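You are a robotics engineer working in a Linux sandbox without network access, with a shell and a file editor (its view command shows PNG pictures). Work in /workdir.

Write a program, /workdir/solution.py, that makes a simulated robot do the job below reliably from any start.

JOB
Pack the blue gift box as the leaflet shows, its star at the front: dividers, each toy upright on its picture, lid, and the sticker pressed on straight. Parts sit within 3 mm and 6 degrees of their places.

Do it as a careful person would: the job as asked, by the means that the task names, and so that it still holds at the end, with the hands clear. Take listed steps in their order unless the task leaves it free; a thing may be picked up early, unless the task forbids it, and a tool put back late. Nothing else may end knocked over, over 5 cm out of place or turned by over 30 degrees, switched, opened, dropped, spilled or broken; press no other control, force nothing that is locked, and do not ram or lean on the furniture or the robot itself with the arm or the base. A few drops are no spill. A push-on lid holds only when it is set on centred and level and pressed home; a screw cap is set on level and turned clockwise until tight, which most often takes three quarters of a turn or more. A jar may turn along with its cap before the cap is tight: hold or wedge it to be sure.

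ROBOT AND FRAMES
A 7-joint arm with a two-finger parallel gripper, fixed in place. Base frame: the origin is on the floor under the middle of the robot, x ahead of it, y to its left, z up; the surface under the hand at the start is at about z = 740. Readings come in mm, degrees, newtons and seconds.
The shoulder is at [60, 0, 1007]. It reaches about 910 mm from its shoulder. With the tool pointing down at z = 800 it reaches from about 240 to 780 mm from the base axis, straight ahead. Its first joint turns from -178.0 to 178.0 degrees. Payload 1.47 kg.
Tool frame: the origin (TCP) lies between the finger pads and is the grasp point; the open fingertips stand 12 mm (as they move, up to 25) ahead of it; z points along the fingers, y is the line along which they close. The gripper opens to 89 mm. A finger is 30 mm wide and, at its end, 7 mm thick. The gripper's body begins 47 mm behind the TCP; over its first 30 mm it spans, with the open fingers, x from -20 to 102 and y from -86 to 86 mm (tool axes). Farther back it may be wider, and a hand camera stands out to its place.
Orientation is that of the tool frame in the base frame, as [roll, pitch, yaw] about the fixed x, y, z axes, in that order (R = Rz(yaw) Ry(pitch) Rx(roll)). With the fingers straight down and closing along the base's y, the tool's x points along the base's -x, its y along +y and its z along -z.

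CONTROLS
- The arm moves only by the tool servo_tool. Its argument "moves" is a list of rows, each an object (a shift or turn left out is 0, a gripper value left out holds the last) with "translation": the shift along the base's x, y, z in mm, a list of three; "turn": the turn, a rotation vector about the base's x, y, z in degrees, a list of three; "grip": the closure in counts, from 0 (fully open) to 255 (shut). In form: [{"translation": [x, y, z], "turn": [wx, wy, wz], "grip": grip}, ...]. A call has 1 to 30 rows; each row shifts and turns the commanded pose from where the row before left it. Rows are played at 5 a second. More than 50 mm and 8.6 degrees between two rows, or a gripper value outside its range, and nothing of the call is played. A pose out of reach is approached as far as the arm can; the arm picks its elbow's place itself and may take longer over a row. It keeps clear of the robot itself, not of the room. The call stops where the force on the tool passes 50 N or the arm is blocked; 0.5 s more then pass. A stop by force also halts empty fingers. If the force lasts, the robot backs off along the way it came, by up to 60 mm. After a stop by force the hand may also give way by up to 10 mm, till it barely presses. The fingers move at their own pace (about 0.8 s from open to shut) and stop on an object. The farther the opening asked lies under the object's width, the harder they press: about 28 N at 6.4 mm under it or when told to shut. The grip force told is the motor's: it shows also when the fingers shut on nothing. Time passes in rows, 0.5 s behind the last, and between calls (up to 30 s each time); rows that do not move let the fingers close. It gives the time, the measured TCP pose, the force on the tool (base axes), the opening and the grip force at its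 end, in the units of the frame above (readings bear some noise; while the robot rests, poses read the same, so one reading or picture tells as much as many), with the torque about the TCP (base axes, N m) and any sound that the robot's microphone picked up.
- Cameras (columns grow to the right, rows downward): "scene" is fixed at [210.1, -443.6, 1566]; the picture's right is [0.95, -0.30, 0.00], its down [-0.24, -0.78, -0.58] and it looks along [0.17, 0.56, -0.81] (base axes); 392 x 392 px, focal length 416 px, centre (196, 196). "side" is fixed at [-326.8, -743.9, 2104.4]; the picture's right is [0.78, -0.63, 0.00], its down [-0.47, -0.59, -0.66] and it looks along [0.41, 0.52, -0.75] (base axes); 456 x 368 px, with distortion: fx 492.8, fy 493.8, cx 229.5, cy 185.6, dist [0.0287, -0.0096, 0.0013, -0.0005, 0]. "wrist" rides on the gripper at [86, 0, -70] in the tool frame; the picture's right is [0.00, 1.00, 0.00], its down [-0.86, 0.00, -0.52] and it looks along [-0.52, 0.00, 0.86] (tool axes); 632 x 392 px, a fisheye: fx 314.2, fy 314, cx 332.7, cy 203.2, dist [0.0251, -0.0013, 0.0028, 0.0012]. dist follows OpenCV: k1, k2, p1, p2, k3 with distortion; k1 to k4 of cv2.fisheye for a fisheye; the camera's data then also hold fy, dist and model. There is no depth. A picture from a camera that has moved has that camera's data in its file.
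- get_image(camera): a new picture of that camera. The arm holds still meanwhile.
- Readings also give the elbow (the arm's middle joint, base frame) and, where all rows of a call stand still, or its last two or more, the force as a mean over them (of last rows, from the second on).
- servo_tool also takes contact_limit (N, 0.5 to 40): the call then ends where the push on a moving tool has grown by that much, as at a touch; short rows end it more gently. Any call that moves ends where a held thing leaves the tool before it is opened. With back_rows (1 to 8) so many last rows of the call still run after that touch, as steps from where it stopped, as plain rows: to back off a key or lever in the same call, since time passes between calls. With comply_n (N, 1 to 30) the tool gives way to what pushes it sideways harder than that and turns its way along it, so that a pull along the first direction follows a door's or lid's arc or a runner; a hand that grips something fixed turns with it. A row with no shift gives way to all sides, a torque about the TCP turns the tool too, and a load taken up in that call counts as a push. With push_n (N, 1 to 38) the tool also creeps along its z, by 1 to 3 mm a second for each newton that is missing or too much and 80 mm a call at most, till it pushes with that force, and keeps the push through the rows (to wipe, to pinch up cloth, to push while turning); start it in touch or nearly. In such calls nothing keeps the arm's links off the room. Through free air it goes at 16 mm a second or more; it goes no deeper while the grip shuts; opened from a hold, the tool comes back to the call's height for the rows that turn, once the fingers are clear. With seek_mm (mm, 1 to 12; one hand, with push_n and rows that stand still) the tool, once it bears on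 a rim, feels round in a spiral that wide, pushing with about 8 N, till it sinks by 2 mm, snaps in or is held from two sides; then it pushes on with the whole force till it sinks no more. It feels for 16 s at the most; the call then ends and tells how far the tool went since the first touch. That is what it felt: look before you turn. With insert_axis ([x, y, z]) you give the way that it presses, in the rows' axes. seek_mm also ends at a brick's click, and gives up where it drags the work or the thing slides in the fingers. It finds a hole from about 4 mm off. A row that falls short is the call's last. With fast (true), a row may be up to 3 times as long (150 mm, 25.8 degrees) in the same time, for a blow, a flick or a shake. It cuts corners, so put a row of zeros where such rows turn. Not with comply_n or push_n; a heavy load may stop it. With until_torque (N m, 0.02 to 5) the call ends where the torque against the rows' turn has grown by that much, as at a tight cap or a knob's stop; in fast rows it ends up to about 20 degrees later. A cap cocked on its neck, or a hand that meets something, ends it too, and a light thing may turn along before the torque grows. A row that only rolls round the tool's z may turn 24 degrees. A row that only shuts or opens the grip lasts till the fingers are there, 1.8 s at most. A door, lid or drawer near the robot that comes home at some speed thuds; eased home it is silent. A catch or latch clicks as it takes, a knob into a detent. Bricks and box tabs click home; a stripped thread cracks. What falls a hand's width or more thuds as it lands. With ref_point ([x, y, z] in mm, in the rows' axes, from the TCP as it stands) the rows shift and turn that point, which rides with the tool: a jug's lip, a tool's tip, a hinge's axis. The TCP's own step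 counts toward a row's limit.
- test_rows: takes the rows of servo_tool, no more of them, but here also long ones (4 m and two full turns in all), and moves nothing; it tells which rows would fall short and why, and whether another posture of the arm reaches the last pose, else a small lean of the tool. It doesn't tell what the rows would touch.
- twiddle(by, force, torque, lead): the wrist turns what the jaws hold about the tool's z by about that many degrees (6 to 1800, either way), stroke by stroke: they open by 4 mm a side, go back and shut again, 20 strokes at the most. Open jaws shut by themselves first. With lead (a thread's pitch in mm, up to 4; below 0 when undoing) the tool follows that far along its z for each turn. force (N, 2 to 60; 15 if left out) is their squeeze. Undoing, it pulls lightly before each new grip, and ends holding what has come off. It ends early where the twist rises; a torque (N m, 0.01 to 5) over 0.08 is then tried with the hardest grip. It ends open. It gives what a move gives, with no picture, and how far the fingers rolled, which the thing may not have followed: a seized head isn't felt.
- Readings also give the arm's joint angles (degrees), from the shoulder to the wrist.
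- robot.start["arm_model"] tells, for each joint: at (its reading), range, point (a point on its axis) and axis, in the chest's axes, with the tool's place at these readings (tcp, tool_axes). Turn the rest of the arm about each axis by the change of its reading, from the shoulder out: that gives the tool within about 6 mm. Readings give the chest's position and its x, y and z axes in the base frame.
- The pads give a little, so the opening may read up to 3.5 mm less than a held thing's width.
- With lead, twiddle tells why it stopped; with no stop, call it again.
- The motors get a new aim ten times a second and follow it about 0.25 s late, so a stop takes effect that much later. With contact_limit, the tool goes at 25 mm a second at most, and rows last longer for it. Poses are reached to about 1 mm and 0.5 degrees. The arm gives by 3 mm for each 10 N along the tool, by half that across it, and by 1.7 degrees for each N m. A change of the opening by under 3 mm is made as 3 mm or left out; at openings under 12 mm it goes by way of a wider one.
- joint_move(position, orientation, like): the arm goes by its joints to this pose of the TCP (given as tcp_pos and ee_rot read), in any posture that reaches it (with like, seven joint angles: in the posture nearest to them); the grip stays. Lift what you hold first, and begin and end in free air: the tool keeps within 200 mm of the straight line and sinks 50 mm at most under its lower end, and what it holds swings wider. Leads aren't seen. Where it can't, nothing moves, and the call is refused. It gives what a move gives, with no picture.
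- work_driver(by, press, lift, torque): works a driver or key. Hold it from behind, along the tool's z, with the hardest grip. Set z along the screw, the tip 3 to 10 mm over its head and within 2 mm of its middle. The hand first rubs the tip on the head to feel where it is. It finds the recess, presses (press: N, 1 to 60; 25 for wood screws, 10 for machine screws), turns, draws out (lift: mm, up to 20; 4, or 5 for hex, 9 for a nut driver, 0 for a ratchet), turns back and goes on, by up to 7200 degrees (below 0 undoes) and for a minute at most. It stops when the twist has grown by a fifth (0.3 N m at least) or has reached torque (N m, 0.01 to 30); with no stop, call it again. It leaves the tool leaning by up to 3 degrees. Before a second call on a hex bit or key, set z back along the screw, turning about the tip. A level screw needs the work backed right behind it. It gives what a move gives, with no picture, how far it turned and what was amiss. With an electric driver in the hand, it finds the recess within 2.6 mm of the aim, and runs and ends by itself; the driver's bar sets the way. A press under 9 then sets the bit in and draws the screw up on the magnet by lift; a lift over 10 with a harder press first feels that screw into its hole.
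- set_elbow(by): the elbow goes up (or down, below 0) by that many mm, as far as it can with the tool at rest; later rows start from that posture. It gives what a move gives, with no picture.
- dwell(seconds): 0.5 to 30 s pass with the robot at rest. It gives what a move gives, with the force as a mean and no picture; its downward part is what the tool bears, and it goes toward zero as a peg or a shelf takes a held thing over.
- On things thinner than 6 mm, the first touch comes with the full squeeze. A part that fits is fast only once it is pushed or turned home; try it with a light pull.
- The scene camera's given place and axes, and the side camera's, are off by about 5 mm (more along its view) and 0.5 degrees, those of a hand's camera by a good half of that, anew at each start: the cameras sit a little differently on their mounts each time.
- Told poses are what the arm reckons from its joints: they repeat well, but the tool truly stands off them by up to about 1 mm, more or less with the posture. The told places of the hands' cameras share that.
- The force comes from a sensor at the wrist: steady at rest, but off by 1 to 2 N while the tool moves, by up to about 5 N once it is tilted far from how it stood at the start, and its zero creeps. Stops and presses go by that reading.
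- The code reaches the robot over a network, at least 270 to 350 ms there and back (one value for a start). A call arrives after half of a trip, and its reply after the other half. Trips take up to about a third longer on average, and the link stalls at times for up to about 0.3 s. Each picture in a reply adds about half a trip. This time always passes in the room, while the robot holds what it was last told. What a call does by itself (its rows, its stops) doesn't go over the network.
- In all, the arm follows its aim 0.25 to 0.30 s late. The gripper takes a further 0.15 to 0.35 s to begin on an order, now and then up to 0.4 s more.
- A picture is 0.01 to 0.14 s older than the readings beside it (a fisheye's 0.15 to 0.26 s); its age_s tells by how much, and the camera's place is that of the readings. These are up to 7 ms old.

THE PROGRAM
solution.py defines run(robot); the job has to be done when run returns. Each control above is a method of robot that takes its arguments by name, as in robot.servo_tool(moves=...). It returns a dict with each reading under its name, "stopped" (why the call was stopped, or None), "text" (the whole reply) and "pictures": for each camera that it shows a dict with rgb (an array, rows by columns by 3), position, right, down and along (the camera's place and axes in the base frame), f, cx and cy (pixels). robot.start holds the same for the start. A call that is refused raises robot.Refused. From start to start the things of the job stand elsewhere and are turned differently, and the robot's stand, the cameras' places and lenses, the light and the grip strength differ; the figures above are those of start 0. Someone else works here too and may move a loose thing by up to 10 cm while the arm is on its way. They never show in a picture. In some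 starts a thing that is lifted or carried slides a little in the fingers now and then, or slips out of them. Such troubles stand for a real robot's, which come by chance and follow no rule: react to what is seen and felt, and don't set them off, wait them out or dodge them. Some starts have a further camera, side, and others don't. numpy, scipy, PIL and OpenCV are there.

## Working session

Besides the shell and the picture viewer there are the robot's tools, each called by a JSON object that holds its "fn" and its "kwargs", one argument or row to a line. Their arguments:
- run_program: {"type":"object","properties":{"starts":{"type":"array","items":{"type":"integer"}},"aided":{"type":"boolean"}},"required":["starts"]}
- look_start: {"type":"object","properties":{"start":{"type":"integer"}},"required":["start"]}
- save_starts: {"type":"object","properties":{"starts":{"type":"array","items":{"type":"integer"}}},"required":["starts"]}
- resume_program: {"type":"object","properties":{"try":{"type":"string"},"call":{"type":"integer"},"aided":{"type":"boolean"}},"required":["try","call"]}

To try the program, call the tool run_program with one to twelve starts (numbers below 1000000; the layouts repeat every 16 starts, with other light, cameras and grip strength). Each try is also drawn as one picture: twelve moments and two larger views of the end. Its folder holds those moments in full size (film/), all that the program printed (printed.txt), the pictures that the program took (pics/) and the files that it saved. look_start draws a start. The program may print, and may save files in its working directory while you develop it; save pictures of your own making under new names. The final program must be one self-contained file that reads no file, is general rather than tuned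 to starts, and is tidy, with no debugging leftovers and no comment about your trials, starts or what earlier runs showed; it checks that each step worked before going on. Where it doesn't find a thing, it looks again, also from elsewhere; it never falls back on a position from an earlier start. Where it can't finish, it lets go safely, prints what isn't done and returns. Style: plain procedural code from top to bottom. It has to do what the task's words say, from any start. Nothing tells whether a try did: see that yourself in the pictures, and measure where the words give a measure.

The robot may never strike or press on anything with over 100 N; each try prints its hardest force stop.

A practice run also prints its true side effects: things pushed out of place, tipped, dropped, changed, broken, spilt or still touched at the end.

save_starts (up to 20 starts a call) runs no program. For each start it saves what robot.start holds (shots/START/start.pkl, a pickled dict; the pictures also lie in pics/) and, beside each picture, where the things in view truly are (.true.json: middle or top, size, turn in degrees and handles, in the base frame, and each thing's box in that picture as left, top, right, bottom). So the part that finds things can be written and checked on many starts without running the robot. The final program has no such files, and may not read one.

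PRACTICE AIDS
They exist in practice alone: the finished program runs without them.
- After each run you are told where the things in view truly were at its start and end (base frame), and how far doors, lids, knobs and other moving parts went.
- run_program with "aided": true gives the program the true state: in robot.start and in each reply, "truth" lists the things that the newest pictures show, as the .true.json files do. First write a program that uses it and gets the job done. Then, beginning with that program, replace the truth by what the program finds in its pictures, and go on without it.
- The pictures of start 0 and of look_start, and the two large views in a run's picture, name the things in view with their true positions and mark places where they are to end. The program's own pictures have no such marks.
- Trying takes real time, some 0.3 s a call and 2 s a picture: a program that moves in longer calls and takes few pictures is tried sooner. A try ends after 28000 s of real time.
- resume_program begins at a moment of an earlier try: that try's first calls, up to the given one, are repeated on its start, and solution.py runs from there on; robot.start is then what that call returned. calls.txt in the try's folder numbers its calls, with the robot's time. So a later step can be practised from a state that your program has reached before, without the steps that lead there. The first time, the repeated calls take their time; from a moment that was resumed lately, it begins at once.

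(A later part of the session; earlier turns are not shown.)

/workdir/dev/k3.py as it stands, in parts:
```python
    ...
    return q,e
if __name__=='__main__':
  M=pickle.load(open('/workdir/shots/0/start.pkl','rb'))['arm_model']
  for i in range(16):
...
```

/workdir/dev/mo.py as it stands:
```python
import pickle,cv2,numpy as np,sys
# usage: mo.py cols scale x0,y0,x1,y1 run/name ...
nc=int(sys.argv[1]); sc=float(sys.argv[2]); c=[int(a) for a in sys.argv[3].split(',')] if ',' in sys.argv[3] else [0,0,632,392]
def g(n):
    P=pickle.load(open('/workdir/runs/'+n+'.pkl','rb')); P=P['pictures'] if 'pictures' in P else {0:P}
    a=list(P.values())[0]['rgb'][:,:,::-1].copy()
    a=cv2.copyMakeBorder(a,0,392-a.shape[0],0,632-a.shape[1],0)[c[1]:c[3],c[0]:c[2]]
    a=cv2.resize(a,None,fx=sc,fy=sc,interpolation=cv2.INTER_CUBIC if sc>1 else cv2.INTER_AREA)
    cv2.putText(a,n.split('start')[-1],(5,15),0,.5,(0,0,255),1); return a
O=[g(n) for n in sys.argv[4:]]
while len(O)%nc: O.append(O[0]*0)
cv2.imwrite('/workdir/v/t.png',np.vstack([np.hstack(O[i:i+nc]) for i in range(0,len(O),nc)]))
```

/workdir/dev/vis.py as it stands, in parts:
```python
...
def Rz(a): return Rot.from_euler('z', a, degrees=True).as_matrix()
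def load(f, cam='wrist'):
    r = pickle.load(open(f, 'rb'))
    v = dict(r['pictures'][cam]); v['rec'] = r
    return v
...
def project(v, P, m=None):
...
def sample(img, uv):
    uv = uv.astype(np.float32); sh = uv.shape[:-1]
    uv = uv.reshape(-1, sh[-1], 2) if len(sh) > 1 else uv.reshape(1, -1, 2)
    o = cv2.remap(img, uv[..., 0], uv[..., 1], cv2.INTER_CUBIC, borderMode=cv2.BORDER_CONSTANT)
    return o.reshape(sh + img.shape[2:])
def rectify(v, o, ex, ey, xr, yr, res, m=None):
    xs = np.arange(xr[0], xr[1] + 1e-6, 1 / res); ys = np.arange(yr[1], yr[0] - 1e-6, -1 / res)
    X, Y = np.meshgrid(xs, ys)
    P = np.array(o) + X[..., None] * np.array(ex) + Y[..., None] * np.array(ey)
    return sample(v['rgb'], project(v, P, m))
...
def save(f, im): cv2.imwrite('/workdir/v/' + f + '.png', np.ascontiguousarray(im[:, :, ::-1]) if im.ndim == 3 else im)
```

{"fn": "run_program", "kwargs": {
  "starts": [33,21,23,24,25,31],
  "aided": true
}}

```text
start 33: the program ran to its end; ended at 167 s after 110 calls; force stops 0; side effects: tb label is still touched; picture: runs/012_start33/film.png
truly, at the start (base frame, mm): toy gift box middle [442.0, 187.0, 771.0], turned -75.0 degrees; long divider middle [303.0, 417.0, 763.0], turned -95.0 degrees; short divider middle [269.0, 420.0, 763.0], turned -95.0 degrees; long divider middle [370.0, 411.0, 763.0], turned -95.0 degrees; short divider middle [337.0, 414.0, 763.0], turned -95.0 degrees; wooden skittle middle [379.0, -6.0, 766.0], turned 26.0 degrees; wooden tree middle [453.0, -229.0, 766.0], turned 25.0 degrees; wooden rocket middle [211.0, 285.0, 766.0], turned -143.0 degrees; wooden bell middle [296.0, 58.0, 766.0], turned -89.0 degrees; wooden lighthouse middle [284.0, 258.0, 766.0], turned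 53.0 degrees; wooden toadstool middle [248.0, 174.0, 766.0], turned 85.0 degrees; wooden drum middle [302.0, -101.0, 763.0], turned -166.0 degrees; wooden cupcake middle [375.0, -146.0, 766.0], turned 30.0 degrees; wooden tower middle [519.0, 23.0, 766.0], turned -21.0 degrees; ribboned lid middle [496.0, 420.0, 762.0], turned -89.0 degrees; gift sticker middle [478.0, -115.0, 816.0], turned -75.0 degrees
truly, at the end (base frame, mm): toy gift box middle [442.0, 187.0, 771.0], turned -75.0 degrees; long divider middle [303.0, 417.0, 763.0], turned -95.0 degrees; short divider middle [269.0, 420.0, 763.0], turned -95.0 degrees; long divider middle [370.0, 411.0, 763.0], turned -95.0 degrees; short divider middle [337.0, 414.0, 763.0], turned -95.0 degrees; wooden skittle middle [379.0, -6.0, 766.0], turned 26.0 degrees; wooden tree middle [453.0, -229.0, 766.0], turned 25.0 degrees; wooden rocket middle [211.0, 285.0, 766.0], turned -143.0 degrees; wooden bell middle [296.0, 58.0, 766.0], turned -89.0 degrees; wooden lighthouse middle [284.0, 258.0, 766.0], turned 53.0 degrees; wooden toadstool middle [248.0, 174.0, 766.0], turned 85.0 degrees; wooden drum middle [302.0, -101.0, 763.0], turned -166.0 degrees; wooden cupcake middle [375.0, -146.0, 766.0], turned 30.0 degrees; wooden tower middle [519.0, 23.0, 766.0], turned -21.0 degrees; ribboned lid middle [496.0, 420.0, 762.0], turned -89.0 degrees; gift sticker middle [449.0, 187.0, 830.0], turned -75.0 degrees
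elbow [134. -26. -93.] [134. -26. -94.] 0.9
elbow [122. -43. -90.] [122. -42. -90.] 0.5
elbow [108. -55. -85.] [ 94. -44. -89.] 0.5
elbow [ 77. -54. -86.] [ 69. -48. -88.] 1.0
elbow [ 51. -58. -83.] [ 42. -51. -87.] 0.5
elbow [ 26. -61. -82.] [ -8. -34. -92.] 0.6
elbow [ 21.  24. 120.] [ 21.  24. 120.] 1.3
elbow [110. -96. -91.] [ 127. -117. -118.] 1.2
elbow [ 120. -112.  -31.] [ 153. -132.  -10.] 0.8
elbow [ 162. -138. -129.] [ 168. -142. -126.] 1.0
elbow [136. -86. -48.] [129. -74. -36.] 0.5
elbow [112. -66. -48.] [108. -61. -45.] 0.6
elbow [124. -61. -24.] [123. -61. -24.] 0.2
elbow [114. -61. -39.] [ 96. -42. -34.] 0.4
elbow [ 70. -35. -58.] [ 64. -26. -55.] 0.1
lid q [ 64.  30. -26.  85.  14.  68. -55.]
elbow [ 64. -37.   4.] [ 64. -37.   4.] 0.5
elbow [ 67. -26.  17.] [ 63. -21.  14.] 1.1
elbow [ 52. -50. -95.] [ 52. -50. -95.] 1.5
elbow [ 25. -26. 102.] [ 7. -8. 93.] 0.8
elbow [ -9. -22.  89.] [ -9. -21.  89.] 0.6
after toys q [ -9.   4. -21. 128.   2.  49.  89.]
th 42 side -1 rel 30 r 434 q [ 31. -34. -60. 166.  34.   2.  10.] err [-0.7  0.2 -0.9] 0.5
q [ 58. -37. -84. 163.  34. -11.   5.] err [ 0.1 -0.4 -0.3]
shut 151.1 [448.2, -122.8, 838.9] [-138.1, 0.2, -74.7] F [-7.5, -0.3, 7.5] T [-0.03, -0.07, -0.01] w 0.3 23.9 q [55, -36, -80, 163, 34, -9, 6] 
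[([468.0, -118.0, 899.0], -75.0, 49, [44.0, 56.0, 0.0], [878.0, 920.0])]
upright q [ -8. -12. -10. 132.  -2.  60.  59.]
lay q [  9.  -6.  18. 144.   0.  32. 102.] err [ 0.2 -1.  -0.2] 0.2 elbow [75.9, 19.0, 1303.9]

start 21: the program ran to its end; ended at 161 s after 100 calls; force stops 0; side effects: tb label is still touched; picture: runs/012_start21/film.png
truly, at the start (base frame, mm): toy gift box middle [467.0, 298.0, 771.0], turned 27.0 degrees; long divider middle [336.0, 545.0, 763.0], turned -82.0 degrees; short divider middle [303.0, 541.0, 763.0], turned -82.0 degrees; long divider middle [404.0, 555.0, 763.0], turned -82.0 degrees; short divider middle [370.0, 550.0, 763.0], turned -82.0 degrees; wooden skittle middle [311.0, 49.0, 766.0], turned -20.0 degrees; wooden tree middle [563.0, 131.0, 766.0], turned 25.0 degrees; wooden rocket middle [424.0, -237.0, 766.0], turned 57.0 degrees; wooden bell middle [440.0, -128.0, 766.0], turned 49.0 degrees; wooden lighthouse middle [408.0, -48.0, 766.0], turned -63.0 degrees; wooden toadstool middle [353.0, -79.0, 766.0], turned 5.0 degrees; wooden drum middle [401.0, 49.0, 763.0], turned 157.0 degrees; wooden cupcake middle [302.0, 319.0, 766.0], turned 172.0 degrees; wooden tower middle [611.0, -121.0, 766.0], turned -111.0 degrees; ribboned lid middle [550.0, 531.0, 762.0], turned 85.0 degrees; gift sticker middle [509.0, 1.0, 816.0], turned -77.0 degrees
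truly, at the end (base frame, mm): toy gift box middle [467.0, 298.0, 771.0], turned 27.0 degrees; long divider middle [336.0, 545.0, 763.0], turned -82.0 degrees; short divider middle [303.0, 541.0, 763.0], turned -82.0 degrees; long divider middle [404.0, 555.0, 763.0], turned -82.0 degrees; short divider middle [370.0, 550.0, 763.0], turned -82.0 degrees; wooden skittle middle [311.0, 49.0, 766.0], turned -20.0 degrees; wooden tree middle [563.0, 131.0, 766.0], turned 25.0 degrees; wooden rocket middle [424.0, -237.0, 766.0], turned 57.0 degrees; wooden bell middle [440.0, -128.0, 766.0], turned 49.0 degrees; wooden lighthouse middle [408.0, -48.0, 766.0], turned -63.0 degrees; wooden toadstool middle [353.0, -79.0, 766.0], turned 5.0 degrees; wooden drum middle [401.0, 49.0, 763.0], turned 157.0 degrees; wooden cupcake middle [302.0, 319.0, 766.0], turned 172.0 degrees; wooden tower middle [611.0, -121.0, 766.0], turned -111.0 degrees; ribboned lid middle [550.0, 531.0, 762.0], turned 85.0 degrees; gift sticker middle [464.0, 304.0, 829.0], turned 27.0 degrees
elbow [  63.   38. -104.] [  62.   38. -104.] 2.1
elbow [  49.   24. -101.] [  49.   24. -101.] 0.8
elbow [ -8. -34. -92.] [ -8. -34. -92.] 1.6
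elbow [  49.  -32. -132.] [  36.  -16. -128.] 1.6
lid q [ 46.  40.  -4.  73.  25.  51. -55.]
elbow [ 44. -32.  82.] [ 44. -32.  82.] 0.9
elbow [ 36. -26. 107.] [ 30. -20. 103.] 0.3
elbow [ 34. -25.  98.] [ 34. -25.  99.] 0.4
elbow [ 26. -34. 100.] [ 26. -34. 100.] 0.4
elbow [  16.  -33. -130.] [  -2.  -12. -123.] 1.6
after toys q [-23.   0. -11. 132.  -0.  48.  -0.]
th 42 side -1 rel 13 r 449 q [ 64. -31. -60. 168.  49. -22.  22.] err [-1.  -0.5 -1.1] 0.5
q [ 92. -35. -90. 165.  35. -34.  27.] err [-0.7  0.3 -0.8]
shut 144.7 [479.1, -6.1, 836.9] [-138.3, -0.4, -76.9] F [-0.3, 0.2, 0.4] T [-0.05, -0.04, -0.04] w 0.4 24.1 q [90, -33, -88, 164, 36, -32, 27] 
[([499.0, -1.0, 897.0], -77.0, 49, [44.0, 56.0, 0.0], [876.0, 918.0])]
upright q [-26. -11.  24. 130.   5.  60.  72.]
elbow [-1. 40. 14.] [-1. 40. 14.] 0.8
lay q [ -7.  16.  42. 119.  -1.  47.   7.] err [ 0.4 -1.1 -0.1] 0.2 elbow [184.0, 20.1, 1276.8]

start 23: the program ran to its end; ended at 180 s after 109 calls; force stops 0; side effects: tb label is still touched; picture: runs/012_start23/film.png
truly, at the start (base frame, mm): toy gift box middle [441.0, 265.0, 771.0], turned -88.0 degrees; long divider middle [349.0, 466.0, 763.0], turned -86.0 degrees; short divider middle [315.0, 463.0, 763.0], turned -86.0 degrees; long divider middle [417.0, 471.0, 763.0], turned -86.0 degrees; short divider middle [383.0, 469.0, 763.0], turned -86.0 degrees; wooden skittle middle [601.0, 231.0, 766.0], turned 126.0 degrees; wooden tree middle [465.0, -116.0, 766.0], turned -129.0 degrees; wooden rocket middle [516.0, 64.0, 766.0], turned 150.0 degrees; wooden bell middle [306.0, 191.0, 766.0], turned -13.0 degrees; wooden lighthouse middle [372.0, 31.0, 766.0], turned 98.0 degrees; wooden toadstool middle [366.0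, 131.0, 766.0], turned -144.0 degrees; wooden drum middle [436.0, 102.0, 763.0], turned -82.0 degrees; wooden cupcake middle [376.0, -34.0, 766.0], turned 170.0 degrees; wooden tower middle [512.0, -15.0, 766.0], turned -24.0 degrees; ribboned lid middle [545.0, 536.0, 762.0], turned -97.0 degrees; gift sticker middle [565.0, -20.0, 816.0], turned -85.0 degrees
truly, at the end (base frame, mm): toy gift box middle [441.0, 265.0, 771.0], turned -88.0 degrees; long divider middle [349.0, 466.0, 763.0], turned -86.0 degrees; short divider middle [315.0, 463.0, 763.0], turned -86.0 degrees; long divider middle [417.0, 471.0, 763.0], turned -86.0 degrees; short divider middle [383.0, 469.0, 763.0], turned -86.0 degrees; wooden skittle middle [601.0, 231.0, 766.0], turned 126.0 degrees; wooden tree middle [465.0, -116.0, 766.0], turned -129.0 degrees; wooden rocket middle [516.0, 64.0, 766.0], turned 150.0 degrees; wooden bell middle [306.0, 191.0, 766.0], turned -13.0 degrees; wooden lighthouse middle [372.0, 31.0, 766.0], turned 98.0 degrees; wooden toadstool middle [366.0, 131.0, 766.0], turned -144.0 degrees; wooden drum middle [436.0, 102.0, 763.0], turned -82.0 degrees; wooden cupcake middle [376.0, -34.0, 766.0], turned 170.0 degrees; wooden tower middle [512.0, -15.0, 766.0], turned -24.0 degrees; ribboned lid middle [545.0, 536.0, 762.0], turned -97.0 degrees; gift sticker middle [447.0, 264.0, 829.0], turned -88.0 degrees
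elbow [ 78. -30. -93.] [ 78. -30. -93.] 1.8
elbow [ 64. -45. -90.] [ 64. -44. -90.] 0.6
elbow [ 49. -56. -85.] [ 40. -50. -88.] 0.9
elbow [ 24. -59. -82.] [ 19. -56. -85.] 1.7
elbow [126. -99. -84.] [ 163. -143. -120.] 1.3
elbow [ 142. -110.   -5.] [ 142. -110.   -5.] 0.5
elbow [ 156. -125. -120.] [ 171. -135. -112.] 0.4
elbow [111. -65. -56.] [ 86. -32. -43.] 0.6
elbow [ 76. -30. -50.] [ 64. -14. -45.] 0.4
lid q [ 48.  39.  -6.  75.  26.  49. -53.]
elbow [ 59. -24.  -0.] [ 59. -24.  -0.] 0.6
elbow [ 60. -36.  14.] [ 48. -25.  10.] 1.1
elbow [  42.  -23. -128.] [  42.  -23. -128.] 0.8
elbow [ 59. -44.  98.] [ 59. -44.  98.] 1.0
elbow [ 61. -54.  -6.] [ 61. -54.  -6.] 0.9
elbow [ 40. -35. 106.] [ 33. -28. 102.] 0.4
elbow [ 60. -62. -96.] [ 60. -62. -96.] 1.5
elbow [ 24. -30. 103.] [ 14. -20.  99.] 1.0
elbow [ 12. -28.  91.] [ 12. -28.  91.] 0.4
after toys q [ 12.  -3. -28. 135.  -2.  47.  91.]
elbow [ 18. -21.  81.] [ 18. -21.  81.] 1.4
th 42 side -1 rel 7 r 505 q [ 77. -14. -78. 162.  19. -21.  58.] err [-0.5  1.4 -0.6] 0.4
q [ 115.  -22. -114.  156.   23.  -30.   52.] err [ 0.2  1.8 -0.3]
shut 163.8 [535.9, -21.3, 837.6] [-137.9, -0.2, -84.9] F [-0.8, 0.2, 0.2] T [-0.02, -0.14, -0.03] w 0.3 23.8 q [114, -21, -113, 155, 23, -29, 52] 
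[([553.0, -21.0, 899.0], -85.0, 49, [44.0, 56.0, 0.0], [877.0, 920.0])]
upright q [ -5.   1.   2. 119.   0.  60.  82.]
elbow [ 13.  22. 123.] [ 13.  22. 123.] 1.3
lay q [ 14.   2.  22. 135. -11.  36. 133.] err [-0.5 -0.1  0.6] 0.1 elbow [110.8, 34.0, 1298.2]

start 24: the program ran to its end; ended at 179 s after 108 calls; force stops 0; side effects: tb label is still touched; picture: runs/012_start24/film.png
truly, at the start (base frame, mm): toy gift box middle [502.0, 278.0, 771.0], turned -96.0 degrees; long divider middle [330.0, 536.0, 763.0], turned -82.0 degrees; short divider middle [296.0, 531.0, 763.0], turned -82.0 degrees; long divider middle [397.0, 546.0, 763.0], turned -82.0 degrees; short divider middle [363.0, 541.0, 763.0], turned -82.0 degrees; wooden skittle middle [600.0, 86.0, 766.0], turned -174.0 degrees; wooden tree middle [313.0, 152.0, 766.0], turned 140.0 degrees; wooden rocket middle [316.0, 354.0, 766.0], turned -98.0 degrees; wooden bell middle [395.0, 46.0, 766.0], turned 126.0 degrees; wooden lighthouse middle [490.0, -126.0, 766.0], turned 26.0 degrees; wooden toadstool middle [308.0, 216.0, 766.0], turned -3.0 degrees; wooden drum middle [351.0, -74.0, 763.0], turned 168.0 degrees; wooden cupcake middle [348.0, -203.0, 766.0], turned -98.0 degrees; wooden tower middle [506.0, 94.0, 766.0], turned 84.0 degrees; ribboned lid middle [530.0, 542.0, 762.0], turned -92.0 degrees; gift sticker middle [593.0, -28.0, 816.0], turned -97.0 degrees
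truly, at the end (base frame, mm): toy gift box middle [502.0, 278.0, 771.0], turned -96.0 degrees; long divider middle [330.0, 536.0, 763.0], turned -82.0 degrees; short divider middle [296.0, 531.0, 763.0], turned -82.0 degrees; long divider middle [397.0, 546.0, 763.0], turned -82.0 degrees; short divider middle [363.0, 541.0, 763.0], turned -82.0 degrees; wooden skittle middle [600.0, 86.0, 766.0], turned -174.0 degrees; wooden tree middle [313.0, 152.0, 766.0], turned 140.0 degrees; wooden rocket middle [316.0, 354.0, 766.0], turned -98.0 degrees; wooden bell middle [395.0, 46.0, 766.0], turned 126.0 degrees; wooden lighthouse middle [490.0, -126.0, 766.0], turned 26.0 degrees; wooden toadstool middle [308.0, 216.0, 766.0], turned -3.0 degrees; wooden drum middle [351.0, -74.0, 763.0], turned 168.0 degrees; wooden cupcake middle [348.0, -203.0, 766.0], turned -98.0 degrees; wooden tower middle [506.0, 94.0, 766.0], turned 84.0 degrees; ribboned lid middle [530.0, 542.0, 762.0], turned -92.0 degrees; gift sticker middle [508.0, 276.0, 830.0], turned -95.0 degrees
elbow [  75.   27. -102.] [  75.   27. -102.] 1.2
elbow [ 20. -32. -93.] [ 20. -32. -93.] 1.8
elbow [  5. -45. -90.] [  5. -45. -89.] 0.3
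elbow [ 53. -23.  -4.] [ 53. -23.  -4.] 1.6
elbow [ 65. -36. 114.] [ 65. -36. 113.] 1.2
elbow [ 80. -37. 109.] [ 80. -37. 109.] 0.9
elbow [  50.  -39. -133.] [  42.  -29. -130.] 1.5
elbow [ 66. -37.  -4.] [ 66. -37.  -5.] 1.0
elbow [  66.  -24. -101.] [  66.  -24. -100.] 0.3
lid q [ 53.  39. -12.  75.  32.  52. -60.]
elbow [ 64. -35.  -7.] [ 64. -35.  -7.] 1.1
elbow [ 76. -22.  -0.] [ 76. -22.  -0.] 0.7
elbow [ 68. -28.  11.] [ 68. -28.  11.] 0.7
elbow [ 57. -46. -94.] [ 57. -46. -94.] 1.1
elbow [ 64. -69.  62.] [ 38. -32.  80.] 0.9
elbow [ 39. -31. 102.] [ 19. -11.  94.] 1.5
elbow [  5. -22.  89.] [  5. -22.  89.] 0.8
elbow [ -7. -28.  99.] [ -7. -28.  99.] 1.0
after toys q [ -7. -17. -28. 148. -11.  48.  99.]
elbow [ 25. -29. -90.] [ 25. -29. -90.] 1.5
th 42 side 1 rel -4 r 534 q [ 65.   6. -66. 157.   2. -21. -83.] err [0.1 0.7 0.3] 0.3
q [ 40.  20. -47. 151. -18. -29. -62.] err [ 0.4  0.3 -0.1]
shut 161.8 [562.6, -23.9, 839.0] [137.7, -0.1, 82.9] F [-4.9, 1.0, 4.6] T [-0.02, 0.03, -0.02] w 0.4 24.0 q [41, 18, -47, 151, -18, -27, -63] 
[([582.0, -27.0, 900.0], -97.0, 49, [44.0, 56.0, 0.0], [879.0, 921.0])]
upright q [ 119.  -12. -118.  113.  -12.   62.  -77.]
elbow [ 156. -116.  -36.] [ 161. -122.  -39.] 1.5
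lay q [ 158.  -23. -120.  119.  -37.   47.  -25.] err [-0.2 -0.3  0.5] 0.4 elbow [205.1, -8.9, 1266.9]

start 25: the program ran to its end; ended at 184 s after 113 calls; force stops 0; side effects: tb label is still touched; picture: runs/012_start25/film.png
truly, at the start (base frame, mm): toy gift box middle [493.0, 156.0, 771.0], turned -84.0 degrees; long divider middle [333.0, 382.0, 763.0], turned -91.0 degrees; short divider middle [299.0, 382.0, 763.0], turned -91.0 degrees; long divider middle [401.0, 380.0, 763.0], turned -91.0 degrees; short divider middle [367.0, 381.0, 763.0], turned -91.0 degrees; wooden skittle middle [318.0, -296.0, 766.0], turned 100.0 degrees; wooden tree middle [405.0, -73.0, 766.0], turned -84.0 degrees; wooden rocket middle [362.0, 242.0, 766.0], turned 109.0 degrees; wooden bell middle [313.0, 169.0, 766.0], turned 150.0 degrees; wooden lighthouse middle [592.0, 294.0, 766.0], turned 68.0 degrees; wooden toadstool middle [491.0, -67.0, 766.0], turned 15.0 degrees; wooden drum middle [585.0, -16.0, 763.0], turned 92.0 degrees; wooden cupcake middle [356.0, 13.0, 766.0], turned 94.0 degrees; wooden tower middle [296.0, -158.0, 766.0], turned -62.0 degrees; ribboned lid middle [520.0, 432.0, 762.0], turned 92.0 degrees; gift sticker middle [538.0, -145.0, 816.0], turned -82.0 degrees
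truly, at the end (base frame, mm): toy gift box middle [493.0, 156.0, 771.0], turned -84.0 degrees; long divider middle [333.0, 382.0, 763.0], turned -91.0 degrees; short divider middle [299.0, 382.0, 763.0], turned -91.0 degrees; long divider middle [401.0, 380.0, 763.0], turned -91.0 degrees; short divider middle [367.0, 381.0, 763.0], turned -91.0 degrees; wooden skittle middle [318.0, -296.0, 766.0], turned 100.0 degrees; wooden tree middle [405.0, -73.0, 766.0], turned -84.0 degrees; wooden rocket middle [362.0, 242.0, 766.0], turned 109.0 degrees; wooden bell middle [313.0, 169.0, 766.0], turned 150.0 degrees; wooden lighthouse middle [592.0, 294.0, 766.0], turned 68.0 degrees; wooden toadstool middle [491.0, -67.0, 766.0], turned 15.0 degrees; wooden drum middle [585.0, -16.0, 763.0], turned 92.0 degrees; wooden cupcake middle [356.0, 13.0, 766.0], turned 94.0 degrees; wooden tower middle [296.0, -158.0, 766.0], turned -62.0 degrees; ribboned lid middle [520.0, 432.0, 762.0], turned 92.0 degrees; gift sticker middle [500.0, 158.0, 830.0], turned -84.0 degrees
elbow [ 79. -31. -93.] [ 79. -31. -93.] 2.1
elbow [ 66. -46. -89.] [ 66. -46. -89.] 1.3
elbow [ 50. -57. -84.] [ 42. -51. -87.] 0.4
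elbow [ 26. -61. -82.] [-22. -21. -95.] 1.3
SHORT 3 [505.18 122.2  866.38] [ 119.  -29. -111.  123.    3.   53. -105.]
elbow [ 119. -111. -105.] [ 146. -141. -120.] 3.2
elbow [ 142. -124.   -4.] [ 142. -124.   -4.] 1.0
elbow [ 152. -135. -134.] [ 157. -139. -131.] 1.6
elbow [136. -91. -58.] [136. -86. -47.] 0.8
elbow [110. -70. -58.] [ 90. -45. -48.] 1.4
elbow [ 98. -39. -29.] [ 98. -39. -30.] 0.6
elbow [ 90. -40. -42.] [ 90. -40. -42.] 0.5
elbow [ 69. -38. -62.] [ 62. -28. -58.] 0.6
lid q [ 62.  37. -28.  75.  17.  72. -58.]
elbow [ 66. -46.  -0.] [ 66. -46.  -0.] 0.9
elbow [ 77. -38.   8.] [ 77. -38.   7.] 0.6
elbow [ 55. -22. 101.] [ 55. -22. 100.] 1.2
elbow [  47.  -23. -128.] [  47.  -23. -128.] 1.7
elbow [ 33. -31. 106.] [ 24. -22. 101.] 1.4
elbow [ 23. -27.  83.] [ 23. -27.  83.] 1.0
elbow [ 15. -23.   0.] [ 15. -23.   0.] 1.2
elbow [ 18. -51. -58.] [-24. -11. -85.] 1.2
after toys q [-55.  -8.   6. 141.   1.  47.  89.]
elbow [-41.  23.  64.] [-41.  23.  64.] 1.9
th 42 side -1 rel 25 r 500 q [-30.  -5.  10. 148.  94.  19. -26.] err [-0.5  0.2 -0.3] 0.5
q [-29.   5.  10. 142. 108.  18. -41.] err [-0.5 -0.6 -0.6]
shut 167.4 [508.5, -149.3, 837.3] [-137.9, -0.1, -82.2] F [-0.1, 0.2, -0.1] T [-0.01, -0.06, -0.01] w 0.4 23.9 q [-29, 4, 10, 141, 106, 17, -38] 
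[([527.0, -146.0, 898.0], -82.0, 49, [44.0, 56.0, 0.0], [877.0, 919.0])]
upright q [-43.   0.  24. 120.  -0.  60.  64.]
elbow [-23.  43. 103.] [-23.  43. 103.] 1.9
lay q [-22.   1.  43. 136.  -5.  34. 109.] err [0.2 0.  0.7] 0.4 elbow [111.9, 17.0, 1300.0]

start 31: the program ran to its end; ended at 173 s after 110 calls; force stops 0; side effects: tb label is still touched; picture: runs/012_start31/film.png
truly, at the start (base frame, mm): toy gift box middle [470.0, 237.0, 771.0], turned -91.0 degrees; long divider middle [286.0, 392.0, 763.0], turned -93.0 degrees; short divider middle [252.0, 394.0, 763.0], turned -93.0 degrees; long divider middle [353.0, 389.0, 763.0], turned -93.0 degrees; short divider middle [320.0, 391.0, 763.0], turned -93.0 degrees; wooden skittle middle [451.0, -122.0, 766.0], turned 89.0 degrees; wooden tree middle [355.0, 30.0, 766.0], turned 177.0 degrees; wooden rocket middle [334.0, 213.0, 766.0], turned 86.0 degrees; wooden bell middle [263.0, -64.0, 766.0], turned -13.0 degrees; wooden lighthouse middle [449.0, 76.0, 766.0], turned -87.0 degrees; wooden toadstool middle [376.0, -33.0, 766.0], turned -22.0 degrees; wooden drum middle [245.0, 182.0, 763.0], turned 122.0 degrees; wooden cupcake middle [361.0, -96.0, 766.0], turned -162.0 degrees; wooden tower middle [306.0, -147.0, 766.0], turned -11.0 degrees; ribboned lid middle [496.0, 473.0, 762.0], turned -99.0 degrees; gift sticker middle [537.0, -58.0, 816.0], turned -126.0 degrees
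truly, at the end (base frame, mm): toy gift box middle [470.0, 237.0, 771.0], turned -91.0 degrees; long divider middle [286.0, 392.0, 763.0], turned -93.0 degrees; short divider middle [252.0, 394.0, 763.0], turned -93.0 degrees; long divider middle [353.0, 389.0, 763.0], turned -93.0 degrees; short divider middle [320.0, 391.0, 763.0], turned -93.0 degrees; wooden skittle middle [451.0, -122.0, 766.0], turned 89.0 degrees; wooden tree middle [355.0, 30.0, 766.0], turned 177.0 degrees; wooden rocket middle [334.0, 213.0, 766.0], turned 86.0 degrees; wooden bell middle [263.0, -64.0, 766.0], turned -13.0 degrees; wooden lighthouse middle [449.0, 76.0, 766.0], turned -87.0 degrees; wooden toadstool middle [376.0, -33.0, 766.0], turned -22.0 degrees; wooden drum middle [245.0, 182.0, 763.0], turned 122.0 degrees; wooden cupcake middle [361.0, -96.0, 766.0], turned -162.0 degrees; wooden tower middle [306.0, -147.0, 766.0], turned -11.0 degrees; ribboned lid middle [496.0, 473.0, 762.0], turned -99.0 degrees; gift sticker middle [478.0, 235.0, 830.0], turned -91.0 degrees
elbow [ 98. -22. -94.] [ 98. -22. -94.] 0.2
elbow [ 85. -36. -92.] [ 85. -36. -92.] 0.4
elbow [ 71. -50. -88.] [ 52. -34. -92.] 0.9
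elbow [ 36. -46. -90.] [ 36. -46. -90.] 0.3
elbow [ 22. -58. -83.] [ 12. -51. -87.] 1.2
elbow [ 125. -102.  -88.] [ 161. -145. -120.] 2.6
elbow [ 145. -116.   -1.] [ 145. -116.   -1.] 1.8
elbow [ 154. -126. -122.] [ 160. -130. -119.] 0.4
elbow [149. -97. -49.] [ 158. -101.  -36.] 0.7
elbow [122. -73. -46.] [116. -66. -42.] 0.5
elbow [125. -59. -17.] [125. -59. -17.] 0.2
elbow [118. -63. -33.] [118. -63. -33.] 0.5
elbow [ 77. -49. -51.] [ 56. -12. -38.] 0.4
lid q [ 56.  38. -12.  71.   8.  72. -38.]
elbow [ 54. -24.  -1.] [ 54. -24.  -1.] 0.9
elbow [ 62. -24.   8.] [ 62. -24.   8.] 1.3
elbow [ 36. -25.  94.] [ 36. -25.  93.] 0.7
elbow [ 30. -25. 103.] [ 20. -15.  97.] 0.4
elbow [ 29. -35.  16.] [ 21. -28.  12.] 0.2
elbow [  6. -23.  92.] [  6. -23.  92.] 1.0
elbow [  3. -21.  99.] [  3. -21.  99.] 0.1
elbow [ 24. -54. -55.] [-22.  -9. -85.] 1.0
after toys q [-22. -31.  -9. 160.  -6.  50. -85.]
th 42 side 1 rel -29 r 481 q [-27.  -9.  26. 151. -85.  20.  25.] err [ 0.8 -0.6 -1.1] 0.3
q [ -27.    3.   26.  145. -101.   24.   38.] err [ 1.1 -0.3 -1.4]
shut 158.4 [513.9, -40.9, 836.6] [138.4, 0.1, 53.8] F [0.8, -0.2, -0.8] T [-0.07, 0.0, -0.04] w 0.3 23.4 q [-27, 2, 25, 145, -99, 22, 36] 
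[([528.0, -52.0, 898.0], -126.0, 49, [44.0, 56.0, 0.0], [877.0, 920.0])]
upright q [ -8.  -3.   3. 123.   0.  60. -59.]
lay q [ 12.   4.  20. 132. -11.  36. -49.] err [1.6 0.5 0.3] 0.3 elbow [125.0, 31.9, 1296.1]
```

```bash
cd /workdir; cat > dev/tr.py <<'E'
from vis import *
import glob
RUNS=sorted(glob.glob('/workdir/runs/01[12]_start*'))
def things(d):
    T={}
    for f in [d+'/start.pkl']+sorted(glob.glob(d+'/sv*.pkl')+glob.glob(d+'/cal*.pkl')):
        for t in pickle.load(open(f,'rb'))['truth']: T[(t['name'],tuple(t['centre']))]=t
    o={}
    for (n,c),t in T.items(): o.setdefault(n.replace('wooden ',''),[]).append(np.r_[c,t['yaw']])
    return o
if __name__=='__main__':
    O=[]
    for d in RUNS:
        T=things(d); b=T['toy gift box'][0]; R=Rz(b[3])
        a=rectify(load(d+'/cal3.pkl'),np.r_[b[:2],744],R[:,0],R[:,1],(-98,98),(-98,97.5),2)
        l=load(d+'/leaf.pkl')['rgb'][::-1,::-1][:,70:-70]
        O.append(np.hstack([a[:392],l])[:, :800])
    save('t',cv2.resize(np.vstack([np.hstack(O[i:i+3]) for i in (0,3,6)]),None,fx=.7,fy=.7,interpolation=cv2.INTER_AREA))
E
cd dev; python3 tr.py
```

```text
(no output)
```

View /workdir/v/t.png

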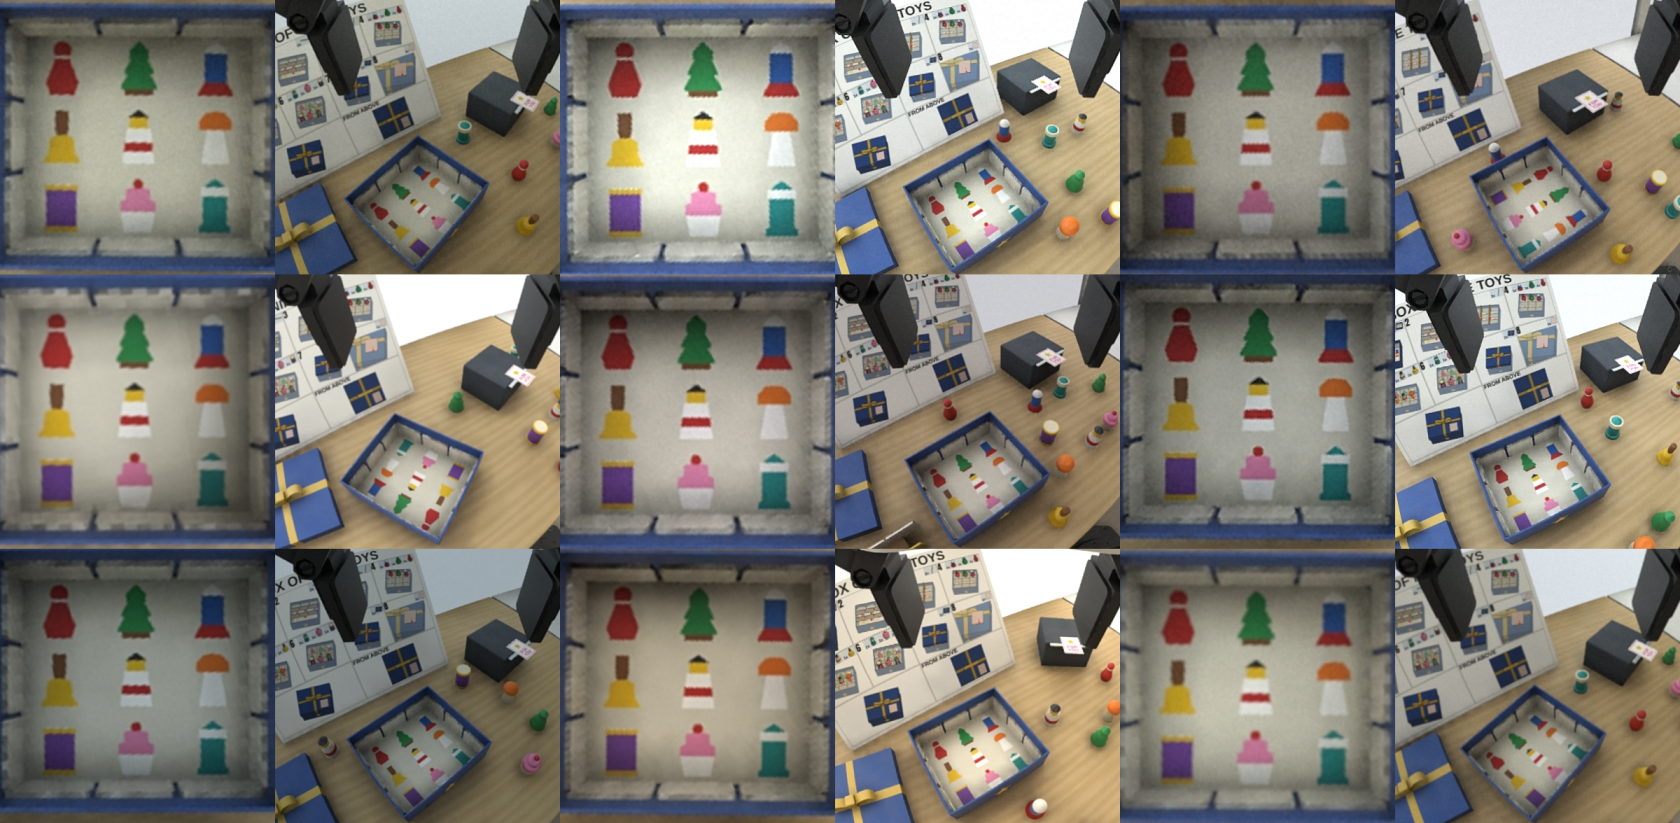

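```bash
cd /workdir/dev; cat > c1.py <<'E'
from tr import *
for d in RUNS:
    out=[]
    for n in ['sv0','sv1','sv2','sv3','sv4','cal0','cal3','div0','lid','tree','drum','st0','st4']:
        f=load(f'{d}/{n}.pkl')['rgb'][::3,::3].reshape(-1,3).astype(float)+4
        a=np.log(f[:,0]/f[:,1]); b=np.log(f[:,1]/f[:,2])
        k=(a>.05)&(a<.35)&(b>.25)&(b<.65)&(f[:,1]>50)
        m=np.median(f[k],0)-4
        out.append(f'{m[1]:.0f}')
        if n in('sv2','tree','st0'): out[-1]+=f'({np.median(a[k]):.2f},{np.median(b[k]):.2f},{k.mean():.2f})'
    print(d[-2:],' '.join(out))
E
python3 c1.py; cd ..; python3 dev/mo.py 3 .8 0 012_start31/{sv0,sv1,sv2,sv3,sv4,sv5,cal0,cal1,cal2,cal4,cal5,div0,div3,lid,st0}
```

```text
17 128 131 112(0.12,0.33,0.38) 116 108 103 119 103 119 121(0.11,0.31,0.54) 108 107(0.12,0.32,0.45) 110
19 150 149 163(0.11,0.28,0.28) 167 164 161 170 121 161 156(0.11,0.27,0.40) 161 161(0.11,0.28,0.37) 159
22 128 147 151(0.13,0.28,0.25) 145 150 136 114 118 163 167(0.13,0.28,0.37) 146 156(0.13,0.28,0.36) 133
21 175 168 161(0.14,0.29,0.31) 154 173 165 140 131 166 154(0.14,0.29,0.37) 152 165(0.14,0.29,0.38) 145
23 102 120 141(0.16,0.28,0.27) 128 143 128 134 108 143 143(0.15,0.28,0.43) 129 140(0.15,0.28,0.35) 135
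24 109 142 150(0.12,0.28,0.25) 156 179 157 118 119 172 152(0.11,0.27,0.30) 165 168(0.11,0.27,0.34) 145
25 104 98 106(0.09,0.28,0.27) 93 94 101 101 88 103 100(0.08,0.27,0.36) 93 98(0.08,0.28,0.34) 103
31 185 181 161(0.17,0.34,0.40) 165 168 156 120 112 180 138(0.17,0.35,0.50) 160 160(0.17,0.34,0.51) 159
33 123 121 124(0.14,0.32,0.39) 121 122 118 130 96 118 133(0.13,0.31,0.55) 125 123(0.14,0.31,0.47) 111
```

View /workdir/v/t.png

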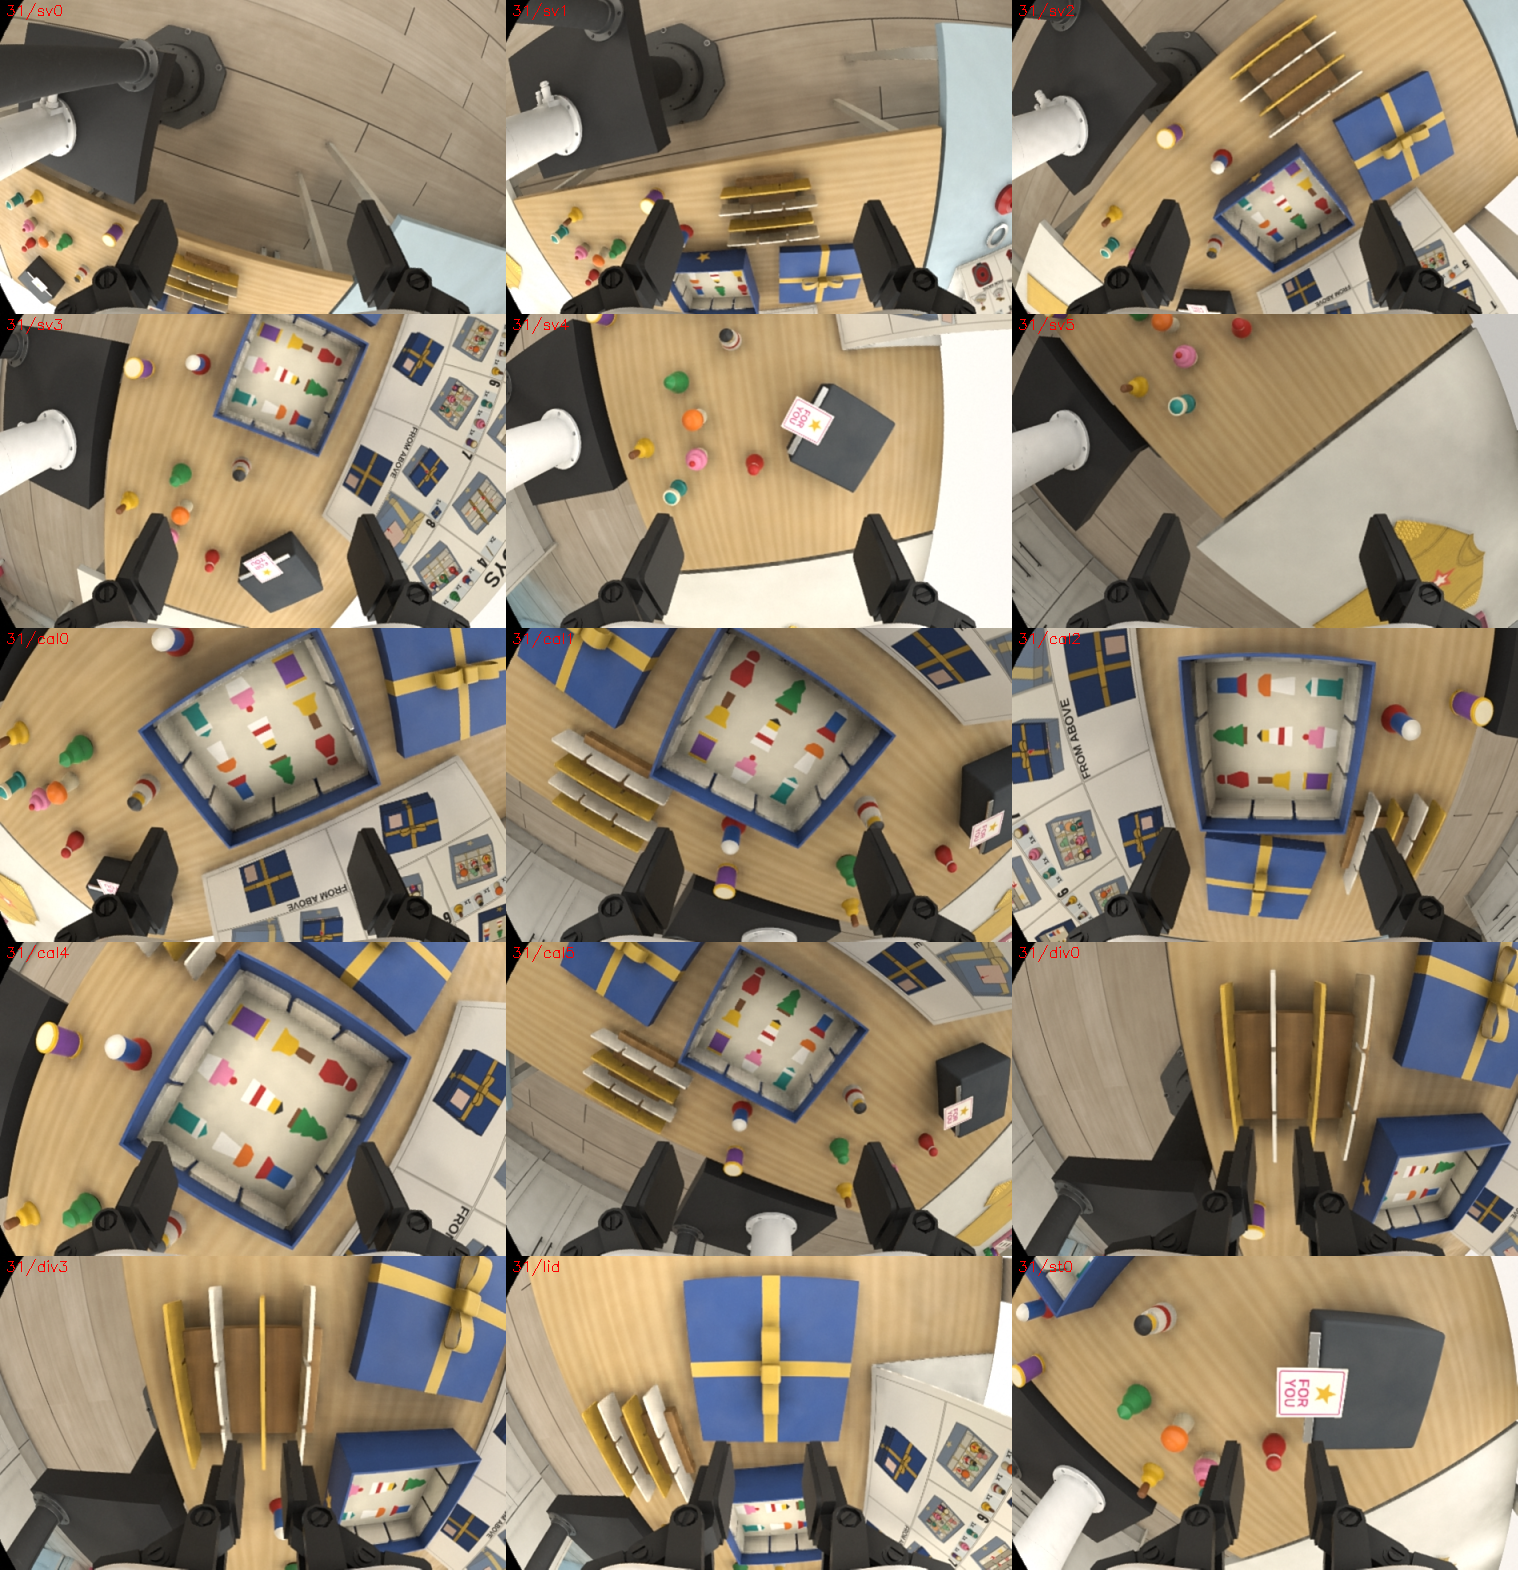

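```bash
cd /workdir/dev; cat > c2.py <<'E'
from tr import *
names='skittle tree rocket bell lighthouse toadstool drum cupcake tower'.split()
rows=[]; X=[]
def wood(v):
    f=v['rgb'][::3,::3].reshape(-1,3).astype(float)+4
    a=np.log(f[:,0]/f[:,1]); b=np.log(f[:,1]/f[:,2]); k=(a>.05)&(a<.3)&(b>.22)&(b<.45)&(f[:,1]>50)
    return np.median(f[k],0)-4
for d in RUNS[::2]:
    T=things(d); row=[]
    for n in names:
        v=load(f'{d}/{n}.pkl'); u=project(v,T[n][0][:3]).astype(int)
        a=cv2.copyMakeBorder(v['rgb'],60,60,60,60,0)[u[1]+15:u[1]+105,u[0]+20:u[0]+100]
        row.append(cv2.resize(a,None,fx=2.2,fy=2.2,interpolation=cv2.INTER_CUBIC))
    rows.append(np.hstack(row)); print(wood(v))
save('t',np.vstack(rows))
E
python3 c2.py
```

```text
[116. 102.  71.]
[174. 152. 114.]
[151. 129.  95.]
[113. 104.  78.]
[137. 119.  85.]
```

View /workdir/v/t.png

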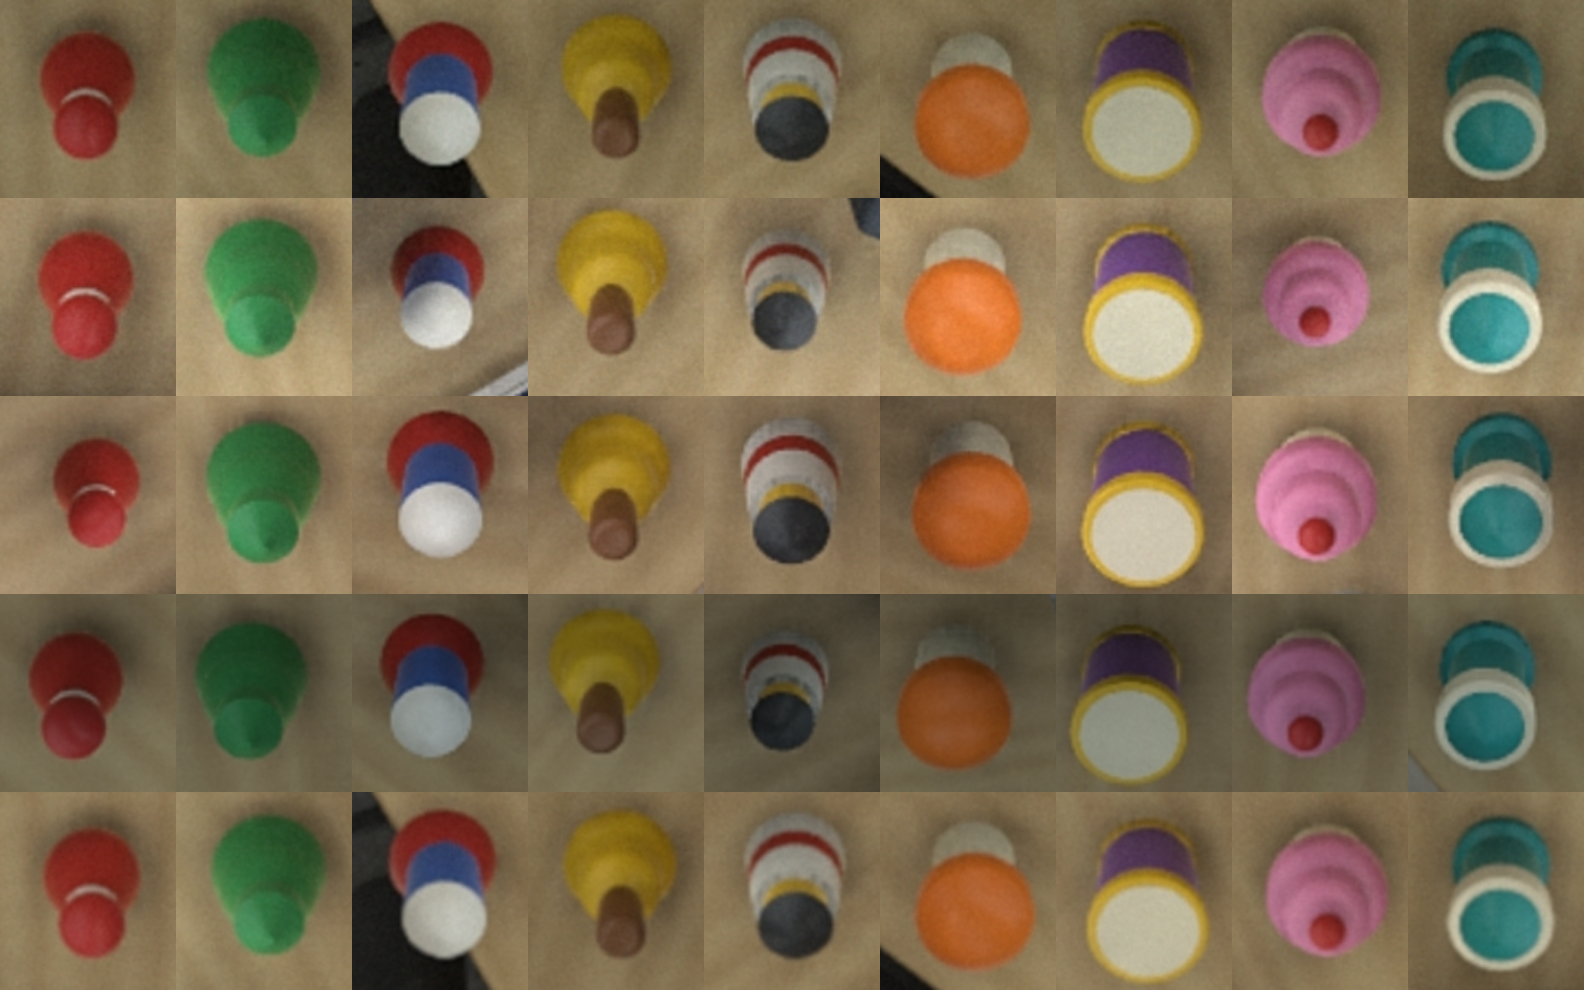

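```bash
cd /workdir/dev; cat > c3.py <<'E'
from tr import *
import sys
O=[]
def pix(v,P): return sample(v['rgb'],project(v,P)[None])[0].astype(float)
for d in RUNS:
    T=things(d); b=T['toy gift box'][0]; R=Rz(b[3])
    H=[]
    for names in (['sv0','sv1','sv2','sv3','sv4','sv5'],['cal0','cal1','cal2'],['tree','drum','bell']):
        f=np.vstack([cv2.blur(load(f'{d}/{n}.pkl')['rgb'].astype(np.float32),(3,3))[::2,::2].reshape(-1,3) for n in names])+10
        f=f[(f[:,1]>60)&(f.max(1)<250)]
        a=np.log(f[:,0]/f[:,1]); bb=np.log(f[:,1]/f[:,2])
        h=np.histogram2d(bb,a,bins=[160,100],range=[[-.2,.6],[-.2,.3]])[0]
        h=np.sqrt(h/h.max())*255; h[40]=128; h[:,40]=128; h[100,::4]=255; h[::4,70]=255
        H.append(h[::-1])
    O.append(np.vstack(H))
save('t',cv2.resize(np.hstack(O).astype(np.uint8),None,fx=1.6,fy=1.6))
E
python3 c3.py
```

```text
(no output)
```

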